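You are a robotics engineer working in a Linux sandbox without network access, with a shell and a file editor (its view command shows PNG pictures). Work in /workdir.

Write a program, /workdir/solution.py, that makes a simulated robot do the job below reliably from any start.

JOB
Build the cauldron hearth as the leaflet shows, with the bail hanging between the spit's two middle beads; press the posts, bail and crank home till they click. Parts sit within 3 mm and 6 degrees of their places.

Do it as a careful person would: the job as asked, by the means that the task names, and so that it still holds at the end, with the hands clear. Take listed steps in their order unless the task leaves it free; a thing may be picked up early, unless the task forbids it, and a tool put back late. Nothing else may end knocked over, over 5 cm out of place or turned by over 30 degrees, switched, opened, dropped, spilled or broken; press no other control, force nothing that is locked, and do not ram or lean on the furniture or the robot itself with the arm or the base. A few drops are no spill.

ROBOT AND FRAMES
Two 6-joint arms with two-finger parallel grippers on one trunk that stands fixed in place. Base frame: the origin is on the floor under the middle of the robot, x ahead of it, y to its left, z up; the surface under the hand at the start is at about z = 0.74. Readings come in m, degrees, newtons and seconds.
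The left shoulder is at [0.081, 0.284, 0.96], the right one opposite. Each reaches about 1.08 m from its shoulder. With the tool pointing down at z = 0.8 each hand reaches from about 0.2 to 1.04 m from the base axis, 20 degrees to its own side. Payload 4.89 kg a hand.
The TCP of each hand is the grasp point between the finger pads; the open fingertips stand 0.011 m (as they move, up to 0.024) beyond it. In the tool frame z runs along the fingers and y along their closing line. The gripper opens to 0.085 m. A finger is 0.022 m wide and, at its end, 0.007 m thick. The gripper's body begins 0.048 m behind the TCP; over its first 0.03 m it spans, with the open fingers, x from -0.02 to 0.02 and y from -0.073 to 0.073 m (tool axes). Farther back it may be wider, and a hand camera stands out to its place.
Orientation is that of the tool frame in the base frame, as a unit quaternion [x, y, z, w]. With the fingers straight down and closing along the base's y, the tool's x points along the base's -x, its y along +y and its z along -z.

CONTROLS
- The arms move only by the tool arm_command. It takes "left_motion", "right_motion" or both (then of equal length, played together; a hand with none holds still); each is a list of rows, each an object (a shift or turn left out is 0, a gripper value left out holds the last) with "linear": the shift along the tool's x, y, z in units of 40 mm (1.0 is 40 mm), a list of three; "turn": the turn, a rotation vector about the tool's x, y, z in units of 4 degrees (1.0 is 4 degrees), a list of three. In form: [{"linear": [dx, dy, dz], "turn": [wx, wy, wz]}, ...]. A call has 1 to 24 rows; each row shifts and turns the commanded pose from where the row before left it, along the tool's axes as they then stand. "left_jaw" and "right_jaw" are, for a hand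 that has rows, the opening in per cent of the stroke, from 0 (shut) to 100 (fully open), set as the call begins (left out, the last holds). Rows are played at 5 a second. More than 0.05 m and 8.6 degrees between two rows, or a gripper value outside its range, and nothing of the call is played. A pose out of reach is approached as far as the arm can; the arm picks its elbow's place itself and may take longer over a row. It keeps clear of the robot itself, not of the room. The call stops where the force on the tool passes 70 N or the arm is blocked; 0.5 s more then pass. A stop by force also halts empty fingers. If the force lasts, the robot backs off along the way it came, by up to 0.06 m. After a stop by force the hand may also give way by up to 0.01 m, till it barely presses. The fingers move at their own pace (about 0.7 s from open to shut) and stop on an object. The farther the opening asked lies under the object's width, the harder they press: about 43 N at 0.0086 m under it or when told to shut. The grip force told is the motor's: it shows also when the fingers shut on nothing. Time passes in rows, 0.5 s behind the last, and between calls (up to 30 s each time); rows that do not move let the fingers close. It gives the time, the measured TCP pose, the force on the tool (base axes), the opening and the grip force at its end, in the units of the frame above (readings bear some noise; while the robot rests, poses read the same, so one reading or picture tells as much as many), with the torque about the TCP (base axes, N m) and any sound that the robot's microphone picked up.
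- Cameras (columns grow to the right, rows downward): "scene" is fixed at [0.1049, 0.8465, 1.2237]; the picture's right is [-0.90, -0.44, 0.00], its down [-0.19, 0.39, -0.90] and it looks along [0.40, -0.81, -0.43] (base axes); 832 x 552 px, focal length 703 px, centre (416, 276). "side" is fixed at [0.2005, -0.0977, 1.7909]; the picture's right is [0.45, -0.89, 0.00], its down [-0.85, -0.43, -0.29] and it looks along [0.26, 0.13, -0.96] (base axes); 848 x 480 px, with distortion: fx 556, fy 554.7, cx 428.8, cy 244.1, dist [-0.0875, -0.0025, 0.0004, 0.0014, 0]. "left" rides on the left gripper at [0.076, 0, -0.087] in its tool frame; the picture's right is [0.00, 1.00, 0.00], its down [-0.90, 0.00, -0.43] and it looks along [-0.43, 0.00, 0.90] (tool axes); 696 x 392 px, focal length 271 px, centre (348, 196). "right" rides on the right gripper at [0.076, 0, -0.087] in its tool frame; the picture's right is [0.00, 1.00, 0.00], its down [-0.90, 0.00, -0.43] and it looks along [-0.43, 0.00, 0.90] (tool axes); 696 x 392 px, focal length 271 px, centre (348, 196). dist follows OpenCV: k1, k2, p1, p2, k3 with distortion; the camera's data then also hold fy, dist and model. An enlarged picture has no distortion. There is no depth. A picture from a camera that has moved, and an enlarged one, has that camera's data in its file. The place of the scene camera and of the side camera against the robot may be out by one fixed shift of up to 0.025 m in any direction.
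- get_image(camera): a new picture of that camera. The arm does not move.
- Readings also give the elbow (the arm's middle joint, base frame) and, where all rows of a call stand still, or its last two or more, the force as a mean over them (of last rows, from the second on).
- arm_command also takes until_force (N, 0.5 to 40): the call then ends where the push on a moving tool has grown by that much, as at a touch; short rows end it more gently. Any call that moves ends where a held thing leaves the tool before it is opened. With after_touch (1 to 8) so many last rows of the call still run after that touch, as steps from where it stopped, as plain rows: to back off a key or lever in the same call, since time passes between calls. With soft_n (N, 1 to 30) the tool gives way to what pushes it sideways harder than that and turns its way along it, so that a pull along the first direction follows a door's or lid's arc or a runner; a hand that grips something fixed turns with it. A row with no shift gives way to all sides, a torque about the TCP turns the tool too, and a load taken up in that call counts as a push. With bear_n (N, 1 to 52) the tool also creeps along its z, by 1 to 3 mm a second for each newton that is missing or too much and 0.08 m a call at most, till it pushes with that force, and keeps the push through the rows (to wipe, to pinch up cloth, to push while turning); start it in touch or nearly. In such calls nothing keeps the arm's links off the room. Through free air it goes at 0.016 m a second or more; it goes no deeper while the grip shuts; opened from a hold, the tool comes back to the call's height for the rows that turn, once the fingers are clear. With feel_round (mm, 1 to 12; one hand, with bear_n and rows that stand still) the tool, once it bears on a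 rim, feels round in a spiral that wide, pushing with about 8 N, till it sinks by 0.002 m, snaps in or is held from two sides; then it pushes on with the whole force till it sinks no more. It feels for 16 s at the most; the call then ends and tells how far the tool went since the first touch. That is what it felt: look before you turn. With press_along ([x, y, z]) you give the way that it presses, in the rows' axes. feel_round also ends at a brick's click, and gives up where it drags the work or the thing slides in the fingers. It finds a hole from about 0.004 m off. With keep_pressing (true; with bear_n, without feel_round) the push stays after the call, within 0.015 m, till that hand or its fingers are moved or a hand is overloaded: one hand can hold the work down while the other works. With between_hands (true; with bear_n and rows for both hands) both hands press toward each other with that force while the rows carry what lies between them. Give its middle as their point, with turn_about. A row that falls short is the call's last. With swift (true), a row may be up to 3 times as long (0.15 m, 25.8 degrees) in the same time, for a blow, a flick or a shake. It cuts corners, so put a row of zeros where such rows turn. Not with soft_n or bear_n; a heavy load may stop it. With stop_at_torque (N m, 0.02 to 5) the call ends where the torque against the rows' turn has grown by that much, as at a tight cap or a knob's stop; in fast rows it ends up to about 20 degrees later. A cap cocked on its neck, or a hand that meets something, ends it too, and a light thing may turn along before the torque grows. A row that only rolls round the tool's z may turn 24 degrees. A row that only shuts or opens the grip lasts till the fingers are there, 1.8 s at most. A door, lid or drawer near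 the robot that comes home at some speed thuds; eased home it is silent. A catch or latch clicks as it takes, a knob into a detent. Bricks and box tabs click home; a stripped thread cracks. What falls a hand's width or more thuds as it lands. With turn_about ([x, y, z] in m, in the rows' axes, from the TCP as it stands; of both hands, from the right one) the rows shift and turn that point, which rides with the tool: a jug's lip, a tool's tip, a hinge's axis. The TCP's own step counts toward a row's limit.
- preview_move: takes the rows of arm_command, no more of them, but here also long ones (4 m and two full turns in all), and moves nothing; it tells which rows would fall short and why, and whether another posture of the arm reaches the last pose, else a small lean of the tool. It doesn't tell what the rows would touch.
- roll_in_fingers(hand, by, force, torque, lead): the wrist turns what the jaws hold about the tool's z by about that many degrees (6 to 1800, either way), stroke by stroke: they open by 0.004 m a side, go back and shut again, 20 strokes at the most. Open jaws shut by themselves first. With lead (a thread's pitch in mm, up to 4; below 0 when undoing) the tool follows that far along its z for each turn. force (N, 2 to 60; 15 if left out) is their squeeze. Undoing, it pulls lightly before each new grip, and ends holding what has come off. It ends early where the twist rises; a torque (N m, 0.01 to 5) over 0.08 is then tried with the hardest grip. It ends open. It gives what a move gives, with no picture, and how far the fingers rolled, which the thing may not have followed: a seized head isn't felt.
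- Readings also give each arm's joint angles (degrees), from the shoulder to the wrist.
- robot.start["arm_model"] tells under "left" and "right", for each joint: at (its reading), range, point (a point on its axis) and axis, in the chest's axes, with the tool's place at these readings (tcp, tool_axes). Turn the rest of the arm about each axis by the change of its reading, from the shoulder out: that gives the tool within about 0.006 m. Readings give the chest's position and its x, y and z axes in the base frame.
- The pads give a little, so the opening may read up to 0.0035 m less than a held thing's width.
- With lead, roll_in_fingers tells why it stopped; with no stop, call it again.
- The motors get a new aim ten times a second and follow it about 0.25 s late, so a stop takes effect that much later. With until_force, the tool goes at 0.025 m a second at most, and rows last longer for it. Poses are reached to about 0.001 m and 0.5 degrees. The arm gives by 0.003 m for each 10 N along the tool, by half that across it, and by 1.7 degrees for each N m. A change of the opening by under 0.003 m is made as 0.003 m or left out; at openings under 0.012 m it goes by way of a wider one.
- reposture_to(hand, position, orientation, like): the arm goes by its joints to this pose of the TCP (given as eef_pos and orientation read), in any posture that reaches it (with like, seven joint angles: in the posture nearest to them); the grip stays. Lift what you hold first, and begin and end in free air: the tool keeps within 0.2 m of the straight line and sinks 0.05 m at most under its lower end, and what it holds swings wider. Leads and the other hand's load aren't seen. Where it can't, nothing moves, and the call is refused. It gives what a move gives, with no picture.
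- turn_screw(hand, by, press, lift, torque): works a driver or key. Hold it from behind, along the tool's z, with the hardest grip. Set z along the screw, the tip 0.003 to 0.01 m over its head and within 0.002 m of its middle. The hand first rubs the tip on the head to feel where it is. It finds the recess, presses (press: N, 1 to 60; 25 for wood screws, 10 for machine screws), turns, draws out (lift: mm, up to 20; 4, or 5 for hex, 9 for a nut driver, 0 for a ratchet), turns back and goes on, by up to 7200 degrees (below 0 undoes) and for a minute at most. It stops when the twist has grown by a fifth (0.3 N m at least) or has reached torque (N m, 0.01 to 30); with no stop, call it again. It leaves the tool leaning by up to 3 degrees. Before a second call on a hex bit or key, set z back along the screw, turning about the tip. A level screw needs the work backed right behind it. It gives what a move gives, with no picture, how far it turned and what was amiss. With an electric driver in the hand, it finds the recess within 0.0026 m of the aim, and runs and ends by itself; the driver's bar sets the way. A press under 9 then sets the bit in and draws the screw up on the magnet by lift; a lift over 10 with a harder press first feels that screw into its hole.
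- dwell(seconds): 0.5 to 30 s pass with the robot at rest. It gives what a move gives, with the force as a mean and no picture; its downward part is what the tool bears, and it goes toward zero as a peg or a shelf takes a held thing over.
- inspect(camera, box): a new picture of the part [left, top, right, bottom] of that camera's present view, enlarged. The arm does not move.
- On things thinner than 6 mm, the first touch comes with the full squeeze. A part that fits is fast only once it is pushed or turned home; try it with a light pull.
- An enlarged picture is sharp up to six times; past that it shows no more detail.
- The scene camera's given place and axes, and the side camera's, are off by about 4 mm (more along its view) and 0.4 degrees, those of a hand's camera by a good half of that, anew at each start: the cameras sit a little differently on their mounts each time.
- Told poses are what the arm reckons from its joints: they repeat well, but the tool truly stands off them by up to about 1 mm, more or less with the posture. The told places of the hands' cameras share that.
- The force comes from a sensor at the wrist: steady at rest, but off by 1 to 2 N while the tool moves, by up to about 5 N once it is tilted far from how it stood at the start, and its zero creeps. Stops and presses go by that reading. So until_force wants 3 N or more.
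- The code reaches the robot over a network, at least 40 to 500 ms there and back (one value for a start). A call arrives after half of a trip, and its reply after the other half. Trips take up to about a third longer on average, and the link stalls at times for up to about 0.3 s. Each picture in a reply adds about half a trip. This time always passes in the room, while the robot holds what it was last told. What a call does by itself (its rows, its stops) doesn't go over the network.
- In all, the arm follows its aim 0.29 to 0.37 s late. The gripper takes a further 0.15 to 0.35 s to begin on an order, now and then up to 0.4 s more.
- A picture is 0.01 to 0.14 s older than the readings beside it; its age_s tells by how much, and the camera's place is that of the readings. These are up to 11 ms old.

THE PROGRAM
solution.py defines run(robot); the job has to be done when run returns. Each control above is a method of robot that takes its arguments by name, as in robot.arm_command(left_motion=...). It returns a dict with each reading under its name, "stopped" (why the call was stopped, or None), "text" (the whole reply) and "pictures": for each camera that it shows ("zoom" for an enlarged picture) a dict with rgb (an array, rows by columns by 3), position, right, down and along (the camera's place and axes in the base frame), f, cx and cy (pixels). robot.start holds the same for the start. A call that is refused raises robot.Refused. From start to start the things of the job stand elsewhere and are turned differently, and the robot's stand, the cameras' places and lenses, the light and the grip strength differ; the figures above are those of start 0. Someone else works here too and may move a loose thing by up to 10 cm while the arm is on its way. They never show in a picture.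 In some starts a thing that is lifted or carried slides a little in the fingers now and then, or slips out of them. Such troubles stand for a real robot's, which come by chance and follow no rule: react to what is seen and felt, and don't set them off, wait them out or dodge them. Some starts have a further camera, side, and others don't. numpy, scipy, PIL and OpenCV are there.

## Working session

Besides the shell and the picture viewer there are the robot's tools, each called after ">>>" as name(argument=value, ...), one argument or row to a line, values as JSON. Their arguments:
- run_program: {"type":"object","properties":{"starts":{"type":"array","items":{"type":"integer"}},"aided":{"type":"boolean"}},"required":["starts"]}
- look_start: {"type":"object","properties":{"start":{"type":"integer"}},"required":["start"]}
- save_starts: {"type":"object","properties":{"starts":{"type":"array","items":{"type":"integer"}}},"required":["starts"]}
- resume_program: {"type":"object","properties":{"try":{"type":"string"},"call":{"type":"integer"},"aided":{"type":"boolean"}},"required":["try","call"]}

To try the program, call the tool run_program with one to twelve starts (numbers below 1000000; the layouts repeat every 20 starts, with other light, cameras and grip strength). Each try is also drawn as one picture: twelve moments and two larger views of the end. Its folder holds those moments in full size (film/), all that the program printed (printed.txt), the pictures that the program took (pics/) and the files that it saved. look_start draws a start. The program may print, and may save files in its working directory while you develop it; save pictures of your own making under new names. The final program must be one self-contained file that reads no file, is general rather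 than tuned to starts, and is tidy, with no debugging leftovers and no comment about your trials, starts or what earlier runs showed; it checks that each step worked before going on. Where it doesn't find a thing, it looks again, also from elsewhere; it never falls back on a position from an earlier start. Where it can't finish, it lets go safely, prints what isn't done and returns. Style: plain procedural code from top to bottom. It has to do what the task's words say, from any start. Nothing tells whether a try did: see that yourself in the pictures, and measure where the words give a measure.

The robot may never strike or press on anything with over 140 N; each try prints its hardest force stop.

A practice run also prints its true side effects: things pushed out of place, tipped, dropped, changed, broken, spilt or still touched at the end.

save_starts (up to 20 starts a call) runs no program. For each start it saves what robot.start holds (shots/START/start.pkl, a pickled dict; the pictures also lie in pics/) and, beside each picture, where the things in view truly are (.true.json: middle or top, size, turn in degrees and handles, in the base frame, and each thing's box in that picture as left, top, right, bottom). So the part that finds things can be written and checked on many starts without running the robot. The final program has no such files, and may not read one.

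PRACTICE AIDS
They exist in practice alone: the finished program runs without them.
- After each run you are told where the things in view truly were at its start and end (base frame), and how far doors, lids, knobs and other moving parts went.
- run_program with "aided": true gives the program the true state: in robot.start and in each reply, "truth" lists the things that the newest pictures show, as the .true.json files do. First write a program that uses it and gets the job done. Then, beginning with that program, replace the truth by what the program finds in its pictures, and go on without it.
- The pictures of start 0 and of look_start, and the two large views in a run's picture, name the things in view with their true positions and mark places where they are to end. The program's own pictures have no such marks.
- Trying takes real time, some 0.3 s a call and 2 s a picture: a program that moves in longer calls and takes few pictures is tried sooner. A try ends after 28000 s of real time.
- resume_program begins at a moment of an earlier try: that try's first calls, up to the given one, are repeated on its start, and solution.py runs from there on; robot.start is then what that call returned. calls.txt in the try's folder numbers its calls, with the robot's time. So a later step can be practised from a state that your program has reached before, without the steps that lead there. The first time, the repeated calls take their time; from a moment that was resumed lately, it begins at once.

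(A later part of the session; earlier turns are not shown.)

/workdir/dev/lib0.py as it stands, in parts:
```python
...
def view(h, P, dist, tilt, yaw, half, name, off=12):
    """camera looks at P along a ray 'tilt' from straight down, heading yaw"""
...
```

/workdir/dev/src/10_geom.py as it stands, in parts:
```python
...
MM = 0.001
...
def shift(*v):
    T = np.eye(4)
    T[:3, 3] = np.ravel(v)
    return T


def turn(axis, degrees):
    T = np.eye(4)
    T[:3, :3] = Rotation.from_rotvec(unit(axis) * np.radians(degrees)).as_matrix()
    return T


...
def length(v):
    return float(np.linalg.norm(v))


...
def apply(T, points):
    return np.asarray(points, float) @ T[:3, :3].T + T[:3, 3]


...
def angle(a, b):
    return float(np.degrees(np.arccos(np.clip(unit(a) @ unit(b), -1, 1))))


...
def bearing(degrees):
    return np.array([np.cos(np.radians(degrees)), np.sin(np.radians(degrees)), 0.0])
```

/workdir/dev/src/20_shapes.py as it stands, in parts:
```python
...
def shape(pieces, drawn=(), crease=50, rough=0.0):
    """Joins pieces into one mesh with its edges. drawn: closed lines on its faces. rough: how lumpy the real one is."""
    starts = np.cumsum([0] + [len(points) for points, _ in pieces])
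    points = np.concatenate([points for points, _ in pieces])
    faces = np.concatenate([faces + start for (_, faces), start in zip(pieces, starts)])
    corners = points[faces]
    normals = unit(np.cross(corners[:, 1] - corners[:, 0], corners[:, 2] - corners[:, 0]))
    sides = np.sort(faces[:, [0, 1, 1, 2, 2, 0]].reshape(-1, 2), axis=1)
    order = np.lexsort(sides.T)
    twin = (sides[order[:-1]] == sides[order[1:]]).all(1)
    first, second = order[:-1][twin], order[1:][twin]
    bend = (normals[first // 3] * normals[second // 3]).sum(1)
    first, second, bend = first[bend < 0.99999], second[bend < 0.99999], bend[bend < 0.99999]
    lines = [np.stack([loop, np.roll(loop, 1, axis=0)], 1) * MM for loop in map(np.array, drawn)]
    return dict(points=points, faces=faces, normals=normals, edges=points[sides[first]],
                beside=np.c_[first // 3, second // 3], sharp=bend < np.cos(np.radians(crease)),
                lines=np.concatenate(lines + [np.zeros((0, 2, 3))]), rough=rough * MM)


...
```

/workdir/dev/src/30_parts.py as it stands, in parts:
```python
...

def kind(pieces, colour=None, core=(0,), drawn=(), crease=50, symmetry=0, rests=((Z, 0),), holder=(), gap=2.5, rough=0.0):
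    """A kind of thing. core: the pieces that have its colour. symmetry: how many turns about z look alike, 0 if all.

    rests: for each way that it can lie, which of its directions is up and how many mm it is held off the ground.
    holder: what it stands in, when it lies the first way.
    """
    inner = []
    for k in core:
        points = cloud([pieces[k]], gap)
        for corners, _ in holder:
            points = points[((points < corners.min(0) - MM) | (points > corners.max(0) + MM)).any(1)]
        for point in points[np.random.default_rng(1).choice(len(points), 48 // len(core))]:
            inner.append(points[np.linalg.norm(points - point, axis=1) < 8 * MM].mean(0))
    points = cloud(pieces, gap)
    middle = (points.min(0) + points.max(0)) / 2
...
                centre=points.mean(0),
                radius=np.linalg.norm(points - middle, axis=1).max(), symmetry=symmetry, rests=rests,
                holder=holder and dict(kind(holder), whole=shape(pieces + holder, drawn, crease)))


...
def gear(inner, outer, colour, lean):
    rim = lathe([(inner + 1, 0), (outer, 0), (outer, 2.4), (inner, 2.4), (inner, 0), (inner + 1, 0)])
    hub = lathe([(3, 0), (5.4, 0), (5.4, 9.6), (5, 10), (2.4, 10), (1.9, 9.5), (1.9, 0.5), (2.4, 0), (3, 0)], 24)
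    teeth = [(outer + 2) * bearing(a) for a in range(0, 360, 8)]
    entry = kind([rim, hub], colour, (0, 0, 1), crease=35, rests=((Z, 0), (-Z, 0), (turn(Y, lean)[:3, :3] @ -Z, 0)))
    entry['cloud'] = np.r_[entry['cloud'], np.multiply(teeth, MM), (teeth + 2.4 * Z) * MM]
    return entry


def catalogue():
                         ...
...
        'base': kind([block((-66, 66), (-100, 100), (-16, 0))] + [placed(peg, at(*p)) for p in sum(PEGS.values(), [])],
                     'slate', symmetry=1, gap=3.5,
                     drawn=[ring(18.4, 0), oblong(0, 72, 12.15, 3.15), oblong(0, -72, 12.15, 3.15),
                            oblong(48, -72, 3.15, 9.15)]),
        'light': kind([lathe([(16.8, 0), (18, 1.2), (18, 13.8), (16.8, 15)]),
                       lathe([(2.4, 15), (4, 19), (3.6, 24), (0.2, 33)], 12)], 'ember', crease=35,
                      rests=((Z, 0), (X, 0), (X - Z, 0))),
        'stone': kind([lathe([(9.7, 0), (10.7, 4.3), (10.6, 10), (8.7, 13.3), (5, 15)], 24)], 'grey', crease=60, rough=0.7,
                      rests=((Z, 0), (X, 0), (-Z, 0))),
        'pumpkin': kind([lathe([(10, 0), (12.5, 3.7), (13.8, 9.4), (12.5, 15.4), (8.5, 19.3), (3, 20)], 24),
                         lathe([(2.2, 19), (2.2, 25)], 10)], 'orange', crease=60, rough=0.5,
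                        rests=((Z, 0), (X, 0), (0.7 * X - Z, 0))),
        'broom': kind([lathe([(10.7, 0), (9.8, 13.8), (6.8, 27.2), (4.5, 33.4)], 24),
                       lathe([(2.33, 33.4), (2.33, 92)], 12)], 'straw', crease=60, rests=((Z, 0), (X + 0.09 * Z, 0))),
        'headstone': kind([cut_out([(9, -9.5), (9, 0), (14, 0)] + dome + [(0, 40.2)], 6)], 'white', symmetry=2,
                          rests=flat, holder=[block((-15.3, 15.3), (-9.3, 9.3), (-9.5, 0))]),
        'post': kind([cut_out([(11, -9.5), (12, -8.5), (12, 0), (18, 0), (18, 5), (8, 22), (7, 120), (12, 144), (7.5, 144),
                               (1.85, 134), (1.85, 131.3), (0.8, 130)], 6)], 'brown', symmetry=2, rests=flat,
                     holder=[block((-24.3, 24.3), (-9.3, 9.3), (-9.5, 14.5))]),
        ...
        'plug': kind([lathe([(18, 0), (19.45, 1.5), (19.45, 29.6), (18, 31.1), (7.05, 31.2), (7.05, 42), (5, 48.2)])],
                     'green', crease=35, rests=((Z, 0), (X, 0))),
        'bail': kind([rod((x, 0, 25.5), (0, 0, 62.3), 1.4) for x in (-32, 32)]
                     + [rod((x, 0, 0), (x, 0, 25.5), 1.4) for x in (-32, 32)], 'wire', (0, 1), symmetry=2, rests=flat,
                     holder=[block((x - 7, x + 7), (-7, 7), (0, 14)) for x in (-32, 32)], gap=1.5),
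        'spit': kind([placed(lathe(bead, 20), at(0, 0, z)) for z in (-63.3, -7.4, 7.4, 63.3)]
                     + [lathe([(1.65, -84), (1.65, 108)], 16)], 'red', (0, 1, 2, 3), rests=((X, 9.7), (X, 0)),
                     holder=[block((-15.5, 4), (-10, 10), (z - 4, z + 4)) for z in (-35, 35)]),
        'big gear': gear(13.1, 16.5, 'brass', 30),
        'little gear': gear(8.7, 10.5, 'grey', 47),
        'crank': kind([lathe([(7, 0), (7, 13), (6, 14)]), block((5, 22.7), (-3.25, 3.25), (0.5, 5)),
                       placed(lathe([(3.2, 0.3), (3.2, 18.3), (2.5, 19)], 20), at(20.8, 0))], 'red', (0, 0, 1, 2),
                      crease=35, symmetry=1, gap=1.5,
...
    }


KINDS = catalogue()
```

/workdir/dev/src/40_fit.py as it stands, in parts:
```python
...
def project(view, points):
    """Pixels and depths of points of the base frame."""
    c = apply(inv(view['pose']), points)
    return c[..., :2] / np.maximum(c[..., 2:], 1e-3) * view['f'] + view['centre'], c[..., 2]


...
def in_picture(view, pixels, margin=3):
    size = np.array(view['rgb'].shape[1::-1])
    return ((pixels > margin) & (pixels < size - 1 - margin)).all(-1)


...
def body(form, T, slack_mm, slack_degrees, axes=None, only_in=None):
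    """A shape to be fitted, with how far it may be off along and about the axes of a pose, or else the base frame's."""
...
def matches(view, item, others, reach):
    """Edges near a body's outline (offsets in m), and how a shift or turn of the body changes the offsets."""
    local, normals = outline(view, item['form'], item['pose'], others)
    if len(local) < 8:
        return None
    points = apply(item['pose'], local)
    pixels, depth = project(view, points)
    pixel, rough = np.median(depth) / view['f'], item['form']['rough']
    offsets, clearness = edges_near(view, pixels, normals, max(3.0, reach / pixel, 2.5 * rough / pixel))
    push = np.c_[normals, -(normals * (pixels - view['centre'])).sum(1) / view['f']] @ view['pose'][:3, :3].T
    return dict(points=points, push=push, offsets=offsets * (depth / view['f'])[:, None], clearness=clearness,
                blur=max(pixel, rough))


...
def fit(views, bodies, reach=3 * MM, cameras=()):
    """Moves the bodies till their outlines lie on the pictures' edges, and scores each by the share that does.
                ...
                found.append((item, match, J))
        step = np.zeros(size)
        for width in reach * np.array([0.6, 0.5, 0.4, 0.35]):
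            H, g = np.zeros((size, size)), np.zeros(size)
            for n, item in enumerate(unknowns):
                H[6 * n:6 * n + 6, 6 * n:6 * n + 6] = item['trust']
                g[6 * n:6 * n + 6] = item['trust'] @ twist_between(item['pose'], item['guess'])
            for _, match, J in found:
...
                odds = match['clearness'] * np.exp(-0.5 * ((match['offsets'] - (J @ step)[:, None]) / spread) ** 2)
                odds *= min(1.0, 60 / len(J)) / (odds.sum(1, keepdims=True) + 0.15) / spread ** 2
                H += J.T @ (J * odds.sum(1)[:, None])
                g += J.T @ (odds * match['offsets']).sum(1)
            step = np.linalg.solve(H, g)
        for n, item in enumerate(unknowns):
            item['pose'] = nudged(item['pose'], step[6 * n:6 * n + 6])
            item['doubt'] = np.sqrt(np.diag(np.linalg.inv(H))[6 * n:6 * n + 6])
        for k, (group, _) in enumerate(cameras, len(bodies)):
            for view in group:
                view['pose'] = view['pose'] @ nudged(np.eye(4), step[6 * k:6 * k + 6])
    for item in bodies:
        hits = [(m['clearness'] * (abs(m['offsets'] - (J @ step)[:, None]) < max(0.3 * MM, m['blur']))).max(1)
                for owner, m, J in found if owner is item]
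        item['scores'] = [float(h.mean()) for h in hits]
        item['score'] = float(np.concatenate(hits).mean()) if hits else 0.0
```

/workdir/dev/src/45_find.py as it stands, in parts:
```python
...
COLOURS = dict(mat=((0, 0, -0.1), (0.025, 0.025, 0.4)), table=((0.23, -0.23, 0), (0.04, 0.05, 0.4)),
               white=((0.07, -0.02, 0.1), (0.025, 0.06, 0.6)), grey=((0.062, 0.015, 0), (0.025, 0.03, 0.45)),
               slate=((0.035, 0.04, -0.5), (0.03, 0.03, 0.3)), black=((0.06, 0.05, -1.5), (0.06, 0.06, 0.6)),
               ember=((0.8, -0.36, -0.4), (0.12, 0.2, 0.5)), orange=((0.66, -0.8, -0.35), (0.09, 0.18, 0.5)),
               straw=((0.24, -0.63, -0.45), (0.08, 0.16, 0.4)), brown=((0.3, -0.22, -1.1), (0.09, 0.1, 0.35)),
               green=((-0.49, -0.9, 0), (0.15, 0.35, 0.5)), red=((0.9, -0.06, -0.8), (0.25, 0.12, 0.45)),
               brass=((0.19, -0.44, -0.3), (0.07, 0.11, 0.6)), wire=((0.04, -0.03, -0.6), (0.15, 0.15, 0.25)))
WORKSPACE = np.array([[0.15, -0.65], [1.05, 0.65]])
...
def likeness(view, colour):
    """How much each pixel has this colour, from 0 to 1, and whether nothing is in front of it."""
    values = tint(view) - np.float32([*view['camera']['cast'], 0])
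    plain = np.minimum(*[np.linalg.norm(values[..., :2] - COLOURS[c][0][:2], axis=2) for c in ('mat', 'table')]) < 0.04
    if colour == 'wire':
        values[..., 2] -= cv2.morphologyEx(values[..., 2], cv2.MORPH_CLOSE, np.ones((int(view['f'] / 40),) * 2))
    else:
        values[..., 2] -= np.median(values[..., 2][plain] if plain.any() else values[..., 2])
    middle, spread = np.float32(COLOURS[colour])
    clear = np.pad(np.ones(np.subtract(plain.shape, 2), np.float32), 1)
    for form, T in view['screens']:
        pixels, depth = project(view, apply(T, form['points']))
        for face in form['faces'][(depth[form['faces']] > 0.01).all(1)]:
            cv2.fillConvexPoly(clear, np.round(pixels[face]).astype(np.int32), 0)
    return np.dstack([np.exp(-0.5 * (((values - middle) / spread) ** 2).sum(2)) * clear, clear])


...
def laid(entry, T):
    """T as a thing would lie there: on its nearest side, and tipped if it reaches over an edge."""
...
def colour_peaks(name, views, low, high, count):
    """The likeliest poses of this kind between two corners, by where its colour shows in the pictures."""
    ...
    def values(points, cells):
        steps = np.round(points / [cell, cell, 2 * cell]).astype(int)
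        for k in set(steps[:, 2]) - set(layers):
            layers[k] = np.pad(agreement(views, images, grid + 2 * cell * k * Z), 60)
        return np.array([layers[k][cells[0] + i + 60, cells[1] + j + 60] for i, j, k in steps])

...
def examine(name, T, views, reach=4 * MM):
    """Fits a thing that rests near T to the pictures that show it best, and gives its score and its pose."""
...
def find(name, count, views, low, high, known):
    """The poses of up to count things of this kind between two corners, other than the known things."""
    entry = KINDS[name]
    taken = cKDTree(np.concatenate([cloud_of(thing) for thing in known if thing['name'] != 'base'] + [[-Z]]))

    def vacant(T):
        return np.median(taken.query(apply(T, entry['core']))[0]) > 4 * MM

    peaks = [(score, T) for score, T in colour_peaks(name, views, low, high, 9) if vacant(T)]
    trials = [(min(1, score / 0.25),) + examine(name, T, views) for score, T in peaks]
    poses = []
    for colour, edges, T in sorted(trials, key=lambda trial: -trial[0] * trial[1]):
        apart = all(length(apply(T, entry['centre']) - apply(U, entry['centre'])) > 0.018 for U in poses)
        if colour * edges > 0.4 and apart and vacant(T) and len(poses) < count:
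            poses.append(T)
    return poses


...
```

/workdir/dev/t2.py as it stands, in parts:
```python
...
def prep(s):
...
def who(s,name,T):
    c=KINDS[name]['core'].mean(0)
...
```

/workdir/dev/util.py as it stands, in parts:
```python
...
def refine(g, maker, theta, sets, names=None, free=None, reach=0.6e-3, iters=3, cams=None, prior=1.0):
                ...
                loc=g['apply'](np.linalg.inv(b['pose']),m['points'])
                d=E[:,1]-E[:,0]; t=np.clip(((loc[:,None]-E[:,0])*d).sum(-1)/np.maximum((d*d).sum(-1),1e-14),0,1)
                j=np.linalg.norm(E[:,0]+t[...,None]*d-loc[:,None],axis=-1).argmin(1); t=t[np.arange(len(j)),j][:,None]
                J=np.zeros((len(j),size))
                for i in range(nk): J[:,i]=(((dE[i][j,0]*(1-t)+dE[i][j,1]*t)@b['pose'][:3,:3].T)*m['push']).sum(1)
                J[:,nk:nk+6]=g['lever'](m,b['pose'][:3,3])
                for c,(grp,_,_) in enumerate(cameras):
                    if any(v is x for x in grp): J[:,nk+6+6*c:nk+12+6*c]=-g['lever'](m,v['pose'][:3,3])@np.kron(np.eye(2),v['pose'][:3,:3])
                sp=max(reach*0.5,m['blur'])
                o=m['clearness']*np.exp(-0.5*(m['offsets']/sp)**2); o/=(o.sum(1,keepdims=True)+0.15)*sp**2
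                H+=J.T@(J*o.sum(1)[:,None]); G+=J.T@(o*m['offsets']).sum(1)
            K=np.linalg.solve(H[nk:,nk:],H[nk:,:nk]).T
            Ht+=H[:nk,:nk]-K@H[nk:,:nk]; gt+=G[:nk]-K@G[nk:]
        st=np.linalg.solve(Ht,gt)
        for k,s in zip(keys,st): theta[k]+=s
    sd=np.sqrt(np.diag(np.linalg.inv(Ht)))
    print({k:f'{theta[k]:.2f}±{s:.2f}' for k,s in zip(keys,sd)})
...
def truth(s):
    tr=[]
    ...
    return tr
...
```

View /tmp/a.png

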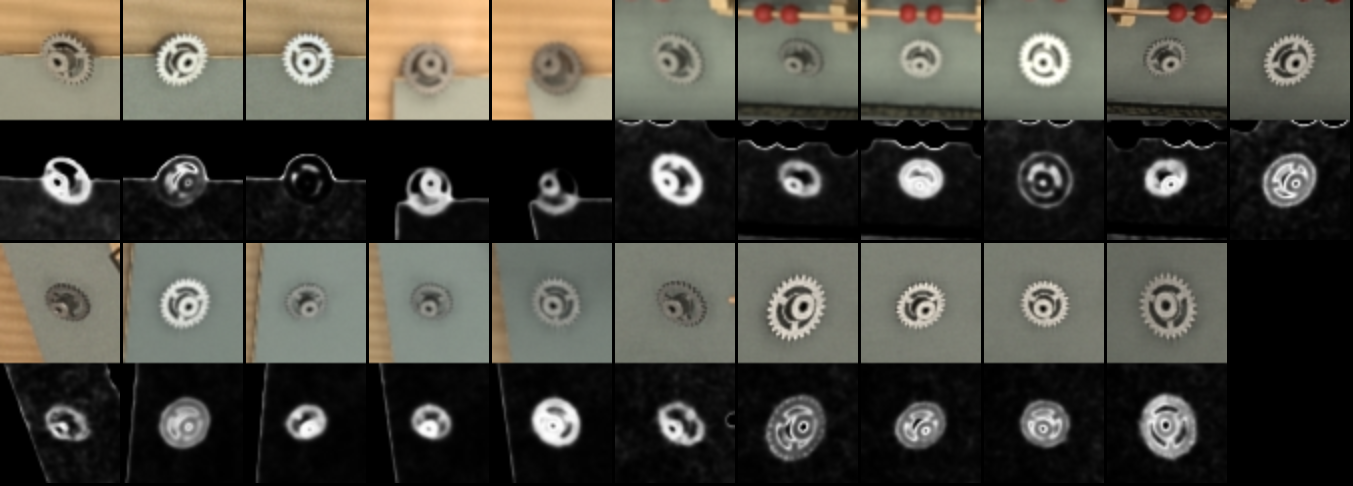

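```bash
cd /workdir/dev; python3 - <<'E'
p='/workdir/dev/src/20_shapes.py'; s=open(p).read()
s=s.replace('''rough=0.0):
    """Joins pieces into one mesh with its edges. drawn: closed lines on its faces. rough: how lumpy the real one is."""''','''rough=(0, 0)):
    """Joins pieces into one mesh with its edges. drawn: closed lines that show on its faces.

    rough: by how much the real surface strays from it, and from what radius on.
    """''').replace("rough=rough * MM)","rough=np.multiply(rough, MM))")
open(p,'w').write(s)
p='/workdir/dev/src/30_parts.py'; s=open(p).read()
s=s.replace("rough=0.0):","rough=(0, 0)):").replace("rough=0.7,","rough=(0.7, 4.5),").replace("rough=0.5,","rough=(0.5, 4.5),")
s=s.replace("(outer + 2) * bearing(a)","(outer + 1) * bearing(a)").replace("crease=35, rests=((Z, 0), (-Z, 0), (turn(Y, lean)[:3, :3] @ -Z, 0)))","crease=35, rough=(1, outer - 0.5),\n                 rests=((Z, 0), (turn(Y, lean)[:3, :3] @ -Z, 0)))")
s=s.replace("gear(13.1, 16.5, 'brass', 30)","gear(13.1, 17.5, 'brass', 30)").replace("gear(8.7, 10.5, 'grey', 47)","gear(8.7, 11.5, 'steel', 47)")
open(p,'w').write(s)
p='/workdir/dev/src/40_fit.py'; s=open(p).read()
s=s.replace("    pixel, rough = np.median(depth) / view['f'], item['form']['rough']\n","    pixel, (rough, beyond) = np.median(depth) / view['f'], item['form']['rough']\n")
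s=s.replace("blur=max(pixel, rough))","blur=np.maximum(pixel, rough * (np.hypot(local[:, :1], local[:, 1:2]) > beyond)))")
s=s.replace("spread = max(width, 0.7 * match['blur'])","spread = np.maximum(width, 0.7 * match['blur'])").replace("< max(0.3 * MM, m['blur'])","< np.maximum(0.3 * MM, m['blur'])")
open(p,'w').write(s)
p='/workdir/dev/src/45_find.py'; s=open(p).read()
s=s.replace("wire=((0.04, -0.03, -0.6), (0.15, 0.15, 0.25)))","wire=((0.04, -0.03, -0.6), (0.15, 0.15, 0.25)),\n               steel=((0.07, 0.01, 0.1), (0.032, 0.045, 1.0)))")
s=s.replace("    plain = np.minimum","    values[view['rgb'].min(2) > 235, :2] = COLOURS['steel'][0][:2]\n    plain = np.minimum")
s=s.replace("(min(1, score / 0.25),)","(min(1, score / 0.2),)")
open(p,'w').write(s)
E
sed -i "s/sp=max(reach\*0.5,m\['blur'\])/sp=np.maximum(reach*0.5,m['blur'])/" util.py
cat > t3.py <<'E'
from t2 import *
for s in map(int,sys.argv[1:]):
  V,B=prep(s)
  for name in ('little gear','big gear','crank'):
    P=colour_peaks(name,V,*WORKSPACE,9); R=sorted([(sc,)+examine(name,T,V) for sc,T in P],key=lambda r:-r[1])
    x=[t for t in truth(s) if name[:3] in t['name']]
    d=lambda T: f"{length(x[0]['centre']-apply(T,KINDS[name]['middle']))*1e3:.0f}" if x else who(s,name,T)
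    print(s,name,x and x[0]['tilt'],' '.join(f'{sc*100:.0f}|{e*100:.0f}:{d(T)}/{angle(T[:3,2],Z):.0f}' for sc,e,T in R[:5]))
E
export OMP_NUM_THREADS=1 OPENBLAS_NUM_THREADS=1; python3 t3.py 0 1 2 3 4 > /tmp/o0 2>&1 & python3 t3.py 5 6 7 8 9 > /tmp/o3 2>&1; wait; cat /tmp/o0 /tmp/o3
```

```text
0 little gear 21 60|37:670/1 58|35:653/1 55|35:5/150 60|32:531/1 41|31:495/0
0 big gear 14 42|83:1/14 42|57:8/179 13|6:554/179
0 crank [] 58|66:-/93 22|46:-/168 14|38:-/89 41|38:spit1/170 36|38:spit2/0
1 little gear 0 54|85:1/0 53|46:7/135 48|37:561/0 38|35:622/0 50|31:616/1
1 big gear 0 28|91:0/0 25|47:3/179
1 crank [] 52|76:-/92 44|49:-/3 39|49:spit1/170 42|44:-/90 39|41:-/169
2 little gear 0 59|77:1/0 52|36:2/135 56|35:397/1 46|35:372/0 59|34:181/1
2 big gear 12 50|87:1/11 49|62:7/177 12|25:441/1 13|6:435/153
2 crank [] 63|76:-/92 48|43:-/168 40|43:spit1/167 48|41:-/90 22|35:-/169
3 little gear 0 55|86:1/1 50|47:2/138 54|32:515/1 42|29:764/23 76|28:764/167
3 big gear 17 28|73:1/15 30|30:2/157
3 crank [] 67|78:-/88 61|57:-/2 56|56:-/92 53|39:-/170 40|38:spit1/169
4 little gear 0 64|74:1/1 60|37:4/137 53|36:573/0 59|36:645/1 46|35:668/22
4 big gear 0 49|83:1/1 40|54:2/156 13|9:596/178
4 crank [] 46|77:-/88 49|48:-/169 23|45:-/171 43|40:-/0 29|39:spit3/2
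5 little gear 0 26|54:4/0 50|44:490/1 32|42:3/142 61|33:401/0 54|28:324/1
5 big gear 0 66|86:1/1 52|40:1/156 12|10:563/178
5 crank [] 58|76:-/92 51|54:-/92 50|51:-/1 42|45:spit2/168 49|43:-/170
6 little gear 0 63|75:0/1 59|37:528/1 57|36:624/1 52|33:4/136 66|32:639/0
6 big gear 13 44|83:1/11 45|61:7/177 12|27:366/1 16|2:355/178
6 crank [] 70|84:-/88 54|56:-/91 39|39:spit2/170 22|39:-/171 51|37:-/166
7 little gear 0 54|85:1/0 52|41:4/137 57|37:539/1 54|34:655/0 57|32:472/0
7 big gear 0 62|92:0/1 56|54:2/179
7 crank [] 45|82:-/93 40|43:-/1 22|42:-/169 43|41:-/90 12|41:spit17/90
8 little gear 0 57|83:1/0 50|40:4/136 60|35:277/0 46|35:320/19 58|35:401/1
8 big gear 0 42|93:2/1 41|66:5/176 11|10:543/152 16|9:18/149
8 crank [] 64|75:-/89 55|51:-/91 56|43:-/0 53|38:-/168 42|35:spit2/168
9 little gear 0 55|81:1/0 50|41:2/136 57|36:638/1 43|35:501/0 51|35:702/18
9 big gear 12 42|85:1/12 42|63:7/178 12|9:515/158
9 crank [] 55|89:-/89 49|59:-/92 20|49:-/168 50|44:-/1 45|44:-/168
```

```bash
cd /workdir/dev; cat > t3.py <<'E'
from t2 import *
KN={'fire light':'light','hearth stone':'stone','small pumpkin':'pumpkin','potion plug':'plug','big spit gear':'big gear','little spit gear':'little gear'}
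def ex(name,T,views,sched):
    entry=KINDS[name]; middle=apply(T,entry['middle'])
    views=[v for v in views if in_picture(v,project(v,middle)[0],10)]
    views=sorted(views,key=lambda v:project(v,middle)[1]/v['f'])[:4]
    for reach,tilt,z in sched:
        T=laid(entry,T); item=body(entry['form'],T,[4,4,z],[tilt,tilt,20],shift(apply(T,entry['middle']))); fit(views,[item],reach*MM); T=item['pose']
    return item['score'],T
S={'a':((4,4,1),(1.5,1,1)),'b':((7,4,1),(1.5,1,1)),'c':((7,10,3),(3,3,1),(1.5,1,1)),'d':((7,2,1),(4,2,1),(1.5,1,1)),'e':((10,2,1),(4,4,2),(1.5,1,1))}
from collections import defaultdict
res=defaultdict(list); rng=np.random.default_rng(0)
for s in map(int,sys.argv[1:]):
  V,B=prep(s)
  for t in truth(s):
    if t['name'] not in KN: continue
    name=KN[t['name']]
    if name=='stone' and t['tilt']==0 and rng.random()<0.7: continue
    for rep in range(4):
      T=shift(t['centre']+0.0045*bearing(rng.uniform(0,360)))@shift(-KINDS[name]['middle'])
      for k,sc in S.items():
        e,U=ex(name,T,V,sc); d=length(t['centre']-apply(U,KINDS[name]['middle']))*1e3
        res[name,k].append((d,abs(angle(U[:3,2],Z)-t['tilt']),e))
for name in KN.values():
  print(f'{name:12s}',*[f"{k}: bad {np.mean(np.array(res[name,k])[:,0]>2.5):.2f} tilt {np.mean(np.array(res[name,k])[:,1]>8):.2f} e{np.mean(np.array(res[name,k])[:,2]):.2f} |" for k in S])
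E
export OMP_NUM_THREADS=1 OPENBLAS_NUM_THREADS=1; python3 t3.py 0 1 2 3 4 > /tmp/o0 2>&1 & python3 t3.py 5 6 7 8 9 > /tmp/o3 2>&1; wait; cat /tmp/o0 /tmp/o3
```

```text
light        a: bad 0.00 tilt 0.00 e0.69 | b: bad 0.00 tilt 0.00 e0.69 | c: bad 0.00 tilt 0.00 e0.69 | d: bad 0.00 tilt 0.00 e0.69 | e: bad 0.00 tilt 0.00 e0.69 |
stone        a: bad 0.18 tilt 0.05 e0.69 | b: bad 0.07 tilt 0.10 e0.69 | c: bad 0.10 tilt 0.07 e0.70 | d: bad 0.08 tilt 0.07 e0.70 | e: bad 0.10 tilt 0.12 e0.69 |
pumpkin      a: bad 0.15 tilt 0.17 e0.72 | b: bad 0.00 tilt 0.15 e0.79 | c: bad 0.00 tilt 0.17 e0.79 | d: bad 0.00 tilt 0.23 e0.78 | e: bad 0.00 tilt 0.12 e0.79 |
plug         a: bad 0.10 tilt 0.00 e0.66 | b: bad 0.00 tilt 0.00 e0.70 | c: bad 0.00 tilt 0.00 e0.70 | d: bad 0.00 tilt 0.00 e0.70 | e: bad 0.00 tilt 0.00 e0.69 |
big gear     a: bad 0.50 tilt 0.00 e0.60 | b: bad 0.15 tilt 0.00 e0.77 | c: bad 0.15 tilt 0.00 e0.77 | d: bad 0.15 tilt 0.00 e0.77 | e: bad 0.00 tilt 0.00 e0.83 |
little gear  a: bad 0.60 tilt 0.00 e0.58 | b: bad 0.15 tilt 0.00 e0.74 | c: bad 0.25 tilt 0.00 e0.71 | d: bad 0.10 tilt 0.00 e0.74 | e: bad 0.00 tilt 0.00 e0.76 |
light        a: bad 0.10 tilt 0.00 e0.70 | b: bad 0.00 tilt 0.00 e0.76 | c: bad 0.00 tilt 0.00 e0.77 | d: bad 0.00 tilt 0.00 e0.76 | e: bad 0.00 tilt 0.00 e0.76 |
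stone        a: bad 0.19 tilt 0.05 e0.63 | b: bad 0.11 tilt 0.05 e0.68 | c: bad 0.12 tilt 0.05 e0.68 | d: bad 0.09 tilt 0.02 e0.68 | e: bad 0.11 tilt 0.03 e0.68 |
pumpkin      a: bad 0.05 tilt 0.05 e0.77 | b: bad 0.00 tilt 0.05 e0.79 | c: bad 0.00 tilt 0.00 e0.79 | d: bad 0.00 tilt 0.10 e0.79 | e: bad 0.00 tilt 0.07 e0.80 |
plug         a: bad 0.05 tilt 0.00 e0.64 | b: bad 0.00 tilt 0.00 e0.66 | c: bad 0.00 tilt 0.00 e0.66 | d: bad 0.00 tilt 0.00 e0.66 | e: bad 0.00 tilt 0.00 e0.66 |
big gear     a: bad 0.65 tilt 0.15 e0.57 | b: bad 0.15 tilt 0.15 e0.80 | c: bad 0.15 tilt 0.15 e0.80 | d: bad 0.15 tilt 0.15 e0.80 | e: bad 0.10 tilt 0.10 e0.83 |
little gear  a: bad 0.70 tilt 0.10 e0.59 | b: bad 0.10 tilt 0.10 e0.78 | c: bad 0.20 tilt 0.05 e0.76 | d: bad 0.05 tilt 0.05 e0.80 | e: bad 0.00 tilt 0.00 e0.81 |
```

```bash
cd /workdir; ls; ls dev dev/src; wc -l dev/src/*.py dev/*.py; cat dev/mk
```

```text
dev
pics
runs
shots
solution.py
start0
dev:
devlog.py
e1.py
e2.py
e3.py
e4.py
kin.py
lib0.py
mk
mont.py
src
t.py
t0.py
t1.py
t2.py
t3.py
t4.py
util.py

dev/src:
10_geom.py
20_shapes.py
30_parts.py
40_fit.py
45_find.py
50_arm.py
60_plan.py
70_survey.py
80_steps.py
   71 dev/src/10_geom.py
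  114 dev/src/20_shapes.py
   95 dev/src/30_parts.py
  184 dev/src/40_fit.py
  219 dev/src/45_find.py
  170 dev/src/50_arm.py
  215 dev/src/60_plan.py
  125 dev/src/70_survey.py
  173 dev/src/80_steps.py
   50 dev/devlog.py
   29 dev/e1.py
   53 dev/e2.py
   16 dev/e3.py
   22 dev/e4.py
   22 dev/kin.py
   75 dev/lib0.py
   11 dev/mont.py
   28 dev/t.py
   17 dev/t0.py
   16 dev/t1.py
   24 dev/t2.py
   25 dev/t3.py
   35 dev/t4.py
  101 dev/util.py
 1890 total
#!/bin/bash
cd /workdir/dev; cat src/*.py devlog.py "$@" > ../solution.py; python3 -c "import ast;ast.parse(open('/workdir/solution.py').read())" && python3 -m pyflakes ../solution.py 2>/dev/null; wc -l ../solution.py
```

```bash
cd /workdir/dev; cat src/10_geom.py src/20_shapes.py src/30_parts.py
```

```text
import cv2
import numpy as np
from scipy.spatial import cKDTree
from scipy.spatial.transform import Rotation

MM = 0.001
X, Y, Z = np.eye(3)


# ---------------------------------------------------------------- poses (4 x 4 matrices)

def shift(*v):
    T = np.eye(4)
    T[:3, 3] = np.ravel(v)
    return T


def turn(axis, degrees):
    T = np.eye(4)
    T[:3, :3] = Rotation.from_rotvec(unit(axis) * np.radians(degrees)).as_matrix()
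    return T


def unit(v):
    v = np.asarray(v, float)
    return v / np.maximum(np.linalg.norm(v, axis=-1, keepdims=True), 1e-12)


def length(v):
    return float(np.linalg.norm(v))


def inv(T):
    return np.linalg.inv(T)


def apply(T, points):
    return np.asarray(points, float) @ T[:3, :3].T + T[:3, 3]


def frame(origin, z, x):
    """The pose at origin with this z axis and its x axis as near to x as can be."""
    z = unit(z)
    y = unit(np.cross(z, x))
    T = shift(origin)
    T[:3, :3] = np.column_stack([np.cross(y, z), y, z])
    return T


def nudged(T, twist):
    """T shifted by twist[:3] and turned about its own origin by twist[3:], both in base axes."""
    out = shift(T[:3, 3] + twist[:3])
    out[:3, :3] = Rotation.from_rotvec(twist[3:]).as_matrix() @ T[:3, :3]
    return out


def twist_between(A, B):
    return np.r_[B[:3, 3] - A[:3, 3], Rotation.from_matrix(B[:3, :3] @ A[:3, :3].T).as_rotvec()]


def angle(a, b):
    return float(np.degrees(np.arccos(np.clip(unit(a) @ unit(b), -1, 1))))


def heading(v):
    return float(np.degrees(np.arctan2(v[1], v[0])))


def bearing(degrees):
    return np.array([np.cos(np.radians(degrees)), np.sin(np.radians(degrees)), 0.0])


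# ---------------------------------------------------------------- triangle meshes (sizes in mm)

def solid(points, faces):
    points, faces = np.asarray(points, float) * MM, np.asarray(faces)
    if np.linalg.det(points[faces]).sum() < 0:
        faces = faces[:, ::-1]
    return points, faces


def band(rings, sides):
    """The faces that join so many rings of so many points each."""
    i, j = np.meshgrid(np.arange(rings - 1) * sides, np.arange(sides))
    a, b = (i + j).ravel(), (i + (j + 1) % sides).ravel()
    return np.r_[np.c_[a, b, b + sides], np.c_[a, b + sides, a + sides]]


def lathe(profile, sides=32):
    """A solid turned about z from (radius, height) pairs: a ring if they make a loop, else closed at both ends."""
    if profile[0] != profile[-1]:
        profile = [(0.01, profile[0][1])] + list(profile) + [(0.01, profile[-1][1])]
    a = np.arange(sides) * 2 * np.pi / sides
    points = np.concatenate([np.c_[r * np.cos(a), r * np.sin(a), np.full(sides, z)] for r, z in profile])
    return solid(points, band(len(profile), sides))


def ball(radius):
    a = np.radians(np.arange(-75, 90, 25))
    return lathe(list(zip(radius * np.cos(a), radius * np.sin(a))), 16)


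def plate(outline, low, high):
    """An anticlockwise outline in x and y, drawn out along z."""
    outline, n = np.array(outline, float), len(outline)
    left, cap = list(range(n)), []
    while len(left) > 2:
        ear = left[:3]
        a, b, c = outline[ear]
        others = outline[left[3:]]
        covered = (side_of(a, b, others) > 0) & (side_of(b, c, others) > 0) & (side_of(c, a, others) >= 0)
        if side_of(a, b, c) > 0 and not covered.any():
            cap.append(ear)
            left.pop(1)
        left = left[1:] + left[:1]
    points = np.r_[np.c_[outline, np.full(n, low)], np.c_[outline, np.full(n, high)]]
    return solid(points, np.r_[band(2, n), np.array(cap)[:, ::-1], np.array(cap) + n])


def side_of(a, b, p):
    return (b[..., 0] - a[..., 0]) * (p[..., 1] - a[..., 1]) - (b[..., 1] - a[..., 1]) * (p[..., 0] - a[..., 0])


def mirrored(half):
    return list(half) + [(-x, y) for x, y in half[::-1] if x > 0]


def block(x, y, z):
    return plate([(x[0], y[0]), (x[1], y[0]), (x[1], y[1]), (x[0], y[1])], *z)


def placed(piece, T):
    return apply(T, piece[0]), piece[1]


def at(x, y, z=0.0):
    return shift(x * MM, y * MM, z * MM)


def rod(a, b, radius):
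    along = np.subtract(b, a)
    piece = lathe([(radius, 0), (radius, length(along))], 16)
    return placed(piece, frame(np.multiply(a, MM), along, [0.1, 1, 0]))


def ring(radius, z, x=0.0, y=0.0):
    return [(x + radius * np.cos(a), y + radius * np.sin(a), z) for a in np.arange(32) * np.pi / 16]


def oblong(x, y, half_x, half_y, z=0.0):
    return [(x + i * half_x, y + j * half_y, z) for i, j in ((-1, -1), (1, -1), (1, 1), (-1, 1))]


def shape(pieces, drawn=(), crease=50, rough=(0, 0)):
    """Joins pieces into one mesh with its edges. drawn: closed lines that show on its faces.

    rough: by how much the real surface strays from it, and from what radius on.
    """
    starts = np.cumsum([0] + [len(points) for points, _ in pieces])
    points = np.concatenate([points for points, _ in pieces])
    faces = np.concatenate([faces + start for (_, faces), start in zip(pieces, starts)])
    corners = points[faces]
    normals = unit(np.cross(corners[:, 1] - corners[:, 0], corners[:, 2] - corners[:, 0]))
    sides = np.sort(faces[:, [0, 1, 1, 2, 2, 0]].reshape(-1, 2), axis=1)
    order = np.lexsort(sides.T)
    twin = (sides[order[:-1]] == sides[order[1:]]).all(1)
    first, second = order[:-1][twin], order[1:][twin]
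    bend = (normals[first // 3] * normals[second // 3]).sum(1)
    first, second, bend = first[bend < 0.99999], second[bend < 0.99999], bend[bend < 0.99999]
    lines = [np.stack([loop, np.roll(loop, 1, axis=0)], 1) * MM for loop in map(np.array, drawn)]
    return dict(points=points, faces=faces, normals=normals, edges=points[sides[first]],
                beside=np.c_[first // 3, second // 3], sharp=bend < np.cos(np.radians(crease)),
                lines=np.concatenate(lines + [np.zeros((0, 2, 3))]), rough=np.multiply(rough, MM))


def cloud(pieces, gap=2.5):
    """Points about gap mm apart on the faces and edges of these pieces."""
    form, chance, gap = shape(pieces), np.random.default_rng(0), gap * MM
    corners = form['points'][form['faces']]
    areas = np.linalg.norm(np.cross(corners[:, 1] - corners[:, 0], corners[:, 2] - corners[:, 0]), axis=1) / 2
    picked = chance.choice(len(areas), int(6 * areas.sum() / gap ** 2), p=areas / areas.sum())
    points = [np.linspace(a, b, int(length(b - a) / gap) + 2) for a, b in form['edges'][form['sharp']]]
    points.append((corners[picked] * chance.dirichlet(np.ones(3), len(picked))[..., None]).sum(1))
    points = np.concatenate(points)
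    return points[np.unique(np.round(points / gap), axis=0, return_index=True)[1]]


# ---------------------------------------------------------------- the kit (sizes in mm)

ON_EDGE = turn(X, 90)
PEGS = dict(stone=[36 * bearing(72 * k)[:2] for k in range(5)], broom=[(46, 76)], pumpkin=[(-46, 76), (-46, -76)])


def kind(pieces, colour=None, core=(0,), drawn=(), crease=50, symmetry=0, rests=((Z, 0),), holder=(), gap=2.5, rough=(0, 0)):
    """A kind of thing. core: the pieces that have its colour. symmetry: how many turns about z look alike, 0 if all.

    rests: for each way that it can lie, which of its directions is up and how many mm it is held off the ground.
    holder: what it stands in, when it lies the first way.
    """
    inner = []
    for k in core:
        points = cloud([pieces[k]], gap)
        for corners, _ in holder:
            points = points[((points < corners.min(0) - MM) | (points > corners.max(0) + MM)).any(1)]
        for point in points[np.random.default_rng(1).choice(len(points), 48 // len(core))]:
            inner.append(points[np.linalg.norm(points - point, axis=1) < 8 * MM].mean(0))
    points = cloud(pieces, gap)
    middle = (points.min(0) + points.max(0)) / 2
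    return dict(form=shape(pieces, drawn, crease, rough), colour=colour, core=np.array(inner), cloud=points, middle=middle,
                centre=points.mean(0),
                radius=np.linalg.norm(points - middle, axis=1).max(), symmetry=symmetry, rests=rests,
                holder=holder and dict(kind(holder), whole=shape(pieces + holder, drawn, crease)))


def cut_out(half, thickness):
    return placed(plate(mirrored(half), -thickness / 2, thickness / 2), ON_EDGE)


def gear(inner, outer, colour, lean):
    rim = lathe([(inner + 1, 0), (outer, 0), (outer, 2.4), (inner, 2.4), (inner, 0), (inner + 1, 0)])
    hub = lathe([(3, 0), (5.4, 0), (5.4, 9.6), (5, 10), (2.4, 10), (1.9, 9.5), (1.9, 0.5), (2.4, 0), (3, 0)], 24)
    teeth = [(outer + 1) * bearing(a) for a in range(0, 360, 8)]
    entry = kind([rim, hub], colour, (0, 0, 1), crease=35, rough=(1, outer - 0.5),
                 rests=((Z, 0), (turn(Y, lean)[:3, :3] @ -Z, 0)))
    entry['cloud'] = np.r_[entry['cloud'], np.multiply(teeth, MM), (teeth + 2.4 * Z) * MM]
    return entry


def catalogue():
    peg = lathe([(2.95, 0), (2.95, 6.4), (2.35, 7)], 12)
    bead = [(5.8 * np.cos(a), 5.5 * np.sin(a)) for a in np.radians(np.arange(-67.5, 90, 22.5))]
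    dome = [(14 * np.cos(a), 26.2 + 14 * np.sin(a)) for a in np.radians(np.arange(0, 90, 15))]
    lug = lathe([(4.4, 27.6), (4.4, 38.3), (2.2, 38.3), (2.2, 29)], 16)
    flat = ((Z, 0), (Y, 0))
    return {
        'mat': kind([block((-259, 259), (-359, 359), (-6, 0))], 'mat', symmetry=2, gap=40),
        'leaflet': kind([placed(block((0, 3), (-210, 210), (8, 305)), turn(Y, 30)), block((0, 197), (-210, 210), (0, 2)),
                         placed(plate([(8, 2), (190, 2), (125, 200)], -150, 150), ON_EDGE)], 'white', symmetry=1, gap=10),
        'base': kind([block((-66, 66), (-100, 100), (-16, 0))] + [placed(peg, at(*p)) for p in sum(PEGS.values(), [])],
                     'slate', symmetry=1, gap=3.5,
                     drawn=[ring(18.4, 0), oblong(0, 72, 12.15, 3.15), oblong(0, -72, 12.15, 3.15),
                            oblong(48, -72, 3.15, 9.15)]),
        'light': kind([lathe([(16.8, 0), (18, 1.2), (18, 13.8), (16.8, 15)]),
                       lathe([(2.4, 15), (4, 19), (3.6, 24), (0.2, 33)], 12)], 'ember', crease=35,
                      rests=((Z, 0), (X, 0), (X - Z, 0))),
        'stone': kind([lathe([(9.7, 0), (10.7, 4.3), (10.6, 10), (8.7, 13.3), (5, 15)], 24)], 'grey', crease=60, rough=(0.7, 4.5),
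                      rests=((Z, 0), (X, 0), (-Z, 0))),
        'pumpkin': kind([lathe([(10, 0), (12.5, 3.7), (13.8, 9.4), (12.5, 15.4), (8.5, 19.3), (3, 20)], 24),
                         lathe([(2.2, 19), (2.2, 25)], 10)], 'orange', crease=60, rough=(0.5, 4.5),
                        rests=((Z, 0), (X, 0), (0.7 * X - Z, 0))),
        'broom': kind([lathe([(10.7, 0), (9.8, 13.8), (6.8, 27.2), (4.5, 33.4)], 24),
                       lathe([(2.33, 33.4), (2.33, 92)], 12)], 'straw', crease=60, rests=((Z, 0), (X + 0.09 * Z, 0))),
        'headstone': kind([cut_out([(9, -9.5), (9, 0), (14, 0)] + dome + [(0, 40.2)], 6)], 'white', symmetry=2,
                          rests=flat, holder=[block((-15.3, 15.3), (-9.3, 9.3), (-9.5, 0))]),
        'post': kind([cut_out([(11, -9.5), (12, -8.5), (12, 0), (18, 0), (18, 5), (8, 22), (7, 120), (12, 144), (7.5, 144),
                               (1.85, 134), (1.85, 131.3), (0.8, 130)], 6)], 'brown', symmetry=2, rests=flat,
                     holder=[block((-24.3, 24.3), (-9.3, 9.3), (-9.5, 14.5))]),
        'cauldron': kind([lathe([(12, 5), (20.5, 8.7), (27.4, 18.2), (28.95, 26.2), (27, 34.8), (23.4, 42.5), (25.4, 44.5),
                                 (25.4, 46.3), (25, 47), (20.3, 47), (20.3, 10)])]
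                         + [placed(lug, at(x, 0)) for x in (-32, 32)]
                         + [placed(lathe([(2, 0), (3, 8)], 10), turn(Z, a) @ at(15.7, 0)) for a in (45, 135, 225, 315)],
                         'black', (0, 0, 1, 2), crease=40, symmetry=2),
        'plug': kind([lathe([(18, 0), (19.45, 1.5), (19.45, 29.6), (18, 31.1), (7.05, 31.2), (7.05, 42), (5, 48.2)])],
                     'green', crease=35, rests=((Z, 0), (X, 0))),
        'bail': kind([rod((x, 0, 25.5), (0, 0, 62.3), 1.4) for x in (-32, 32)]
                     + [rod((x, 0, 0), (x, 0, 25.5), 1.4) for x in (-32, 32)], 'wire', (0, 1), symmetry=2, rests=flat,
                     holder=[block((x - 7, x + 7), (-7, 7), (0, 14)) for x in (-32, 32)], gap=1.5),
        'spit': kind([placed(lathe(bead, 20), at(0, 0, z)) for z in (-63.3, -7.4, 7.4, 63.3)]
                     + [lathe([(1.65, -84), (1.65, 108)], 16)], 'red', (0, 1, 2, 3), rests=((X, 9.7), (X, 0)),
                     holder=[block((-15.5, 4), (-10, 10), (z - 4, z + 4)) for z in (-35, 35)]),
        'big gear': gear(13.1, 17.5, 'brass', 30),
        'little gear': gear(8.7, 11.5, 'steel', 47),
        'crank': kind([lathe([(7, 0), (7, 13), (6, 14)]), block((5, 22.7), (-3.25, 3.25), (0.5, 5)),
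                       placed(lathe([(3.2, 0.3), (3.2, 18.3), (2.5, 19)], 20), at(20.8, 0))], 'red', (0, 0, 1, 2),
                      crease=35, symmetry=1, gap=1.5,
                      rests=((Y - 0.186 * X, 0), (-Y - 0.186 * X, 0), (Z, 0), (0.2 * X - Z, 0))),
    }


KINDS = catalogue()
```

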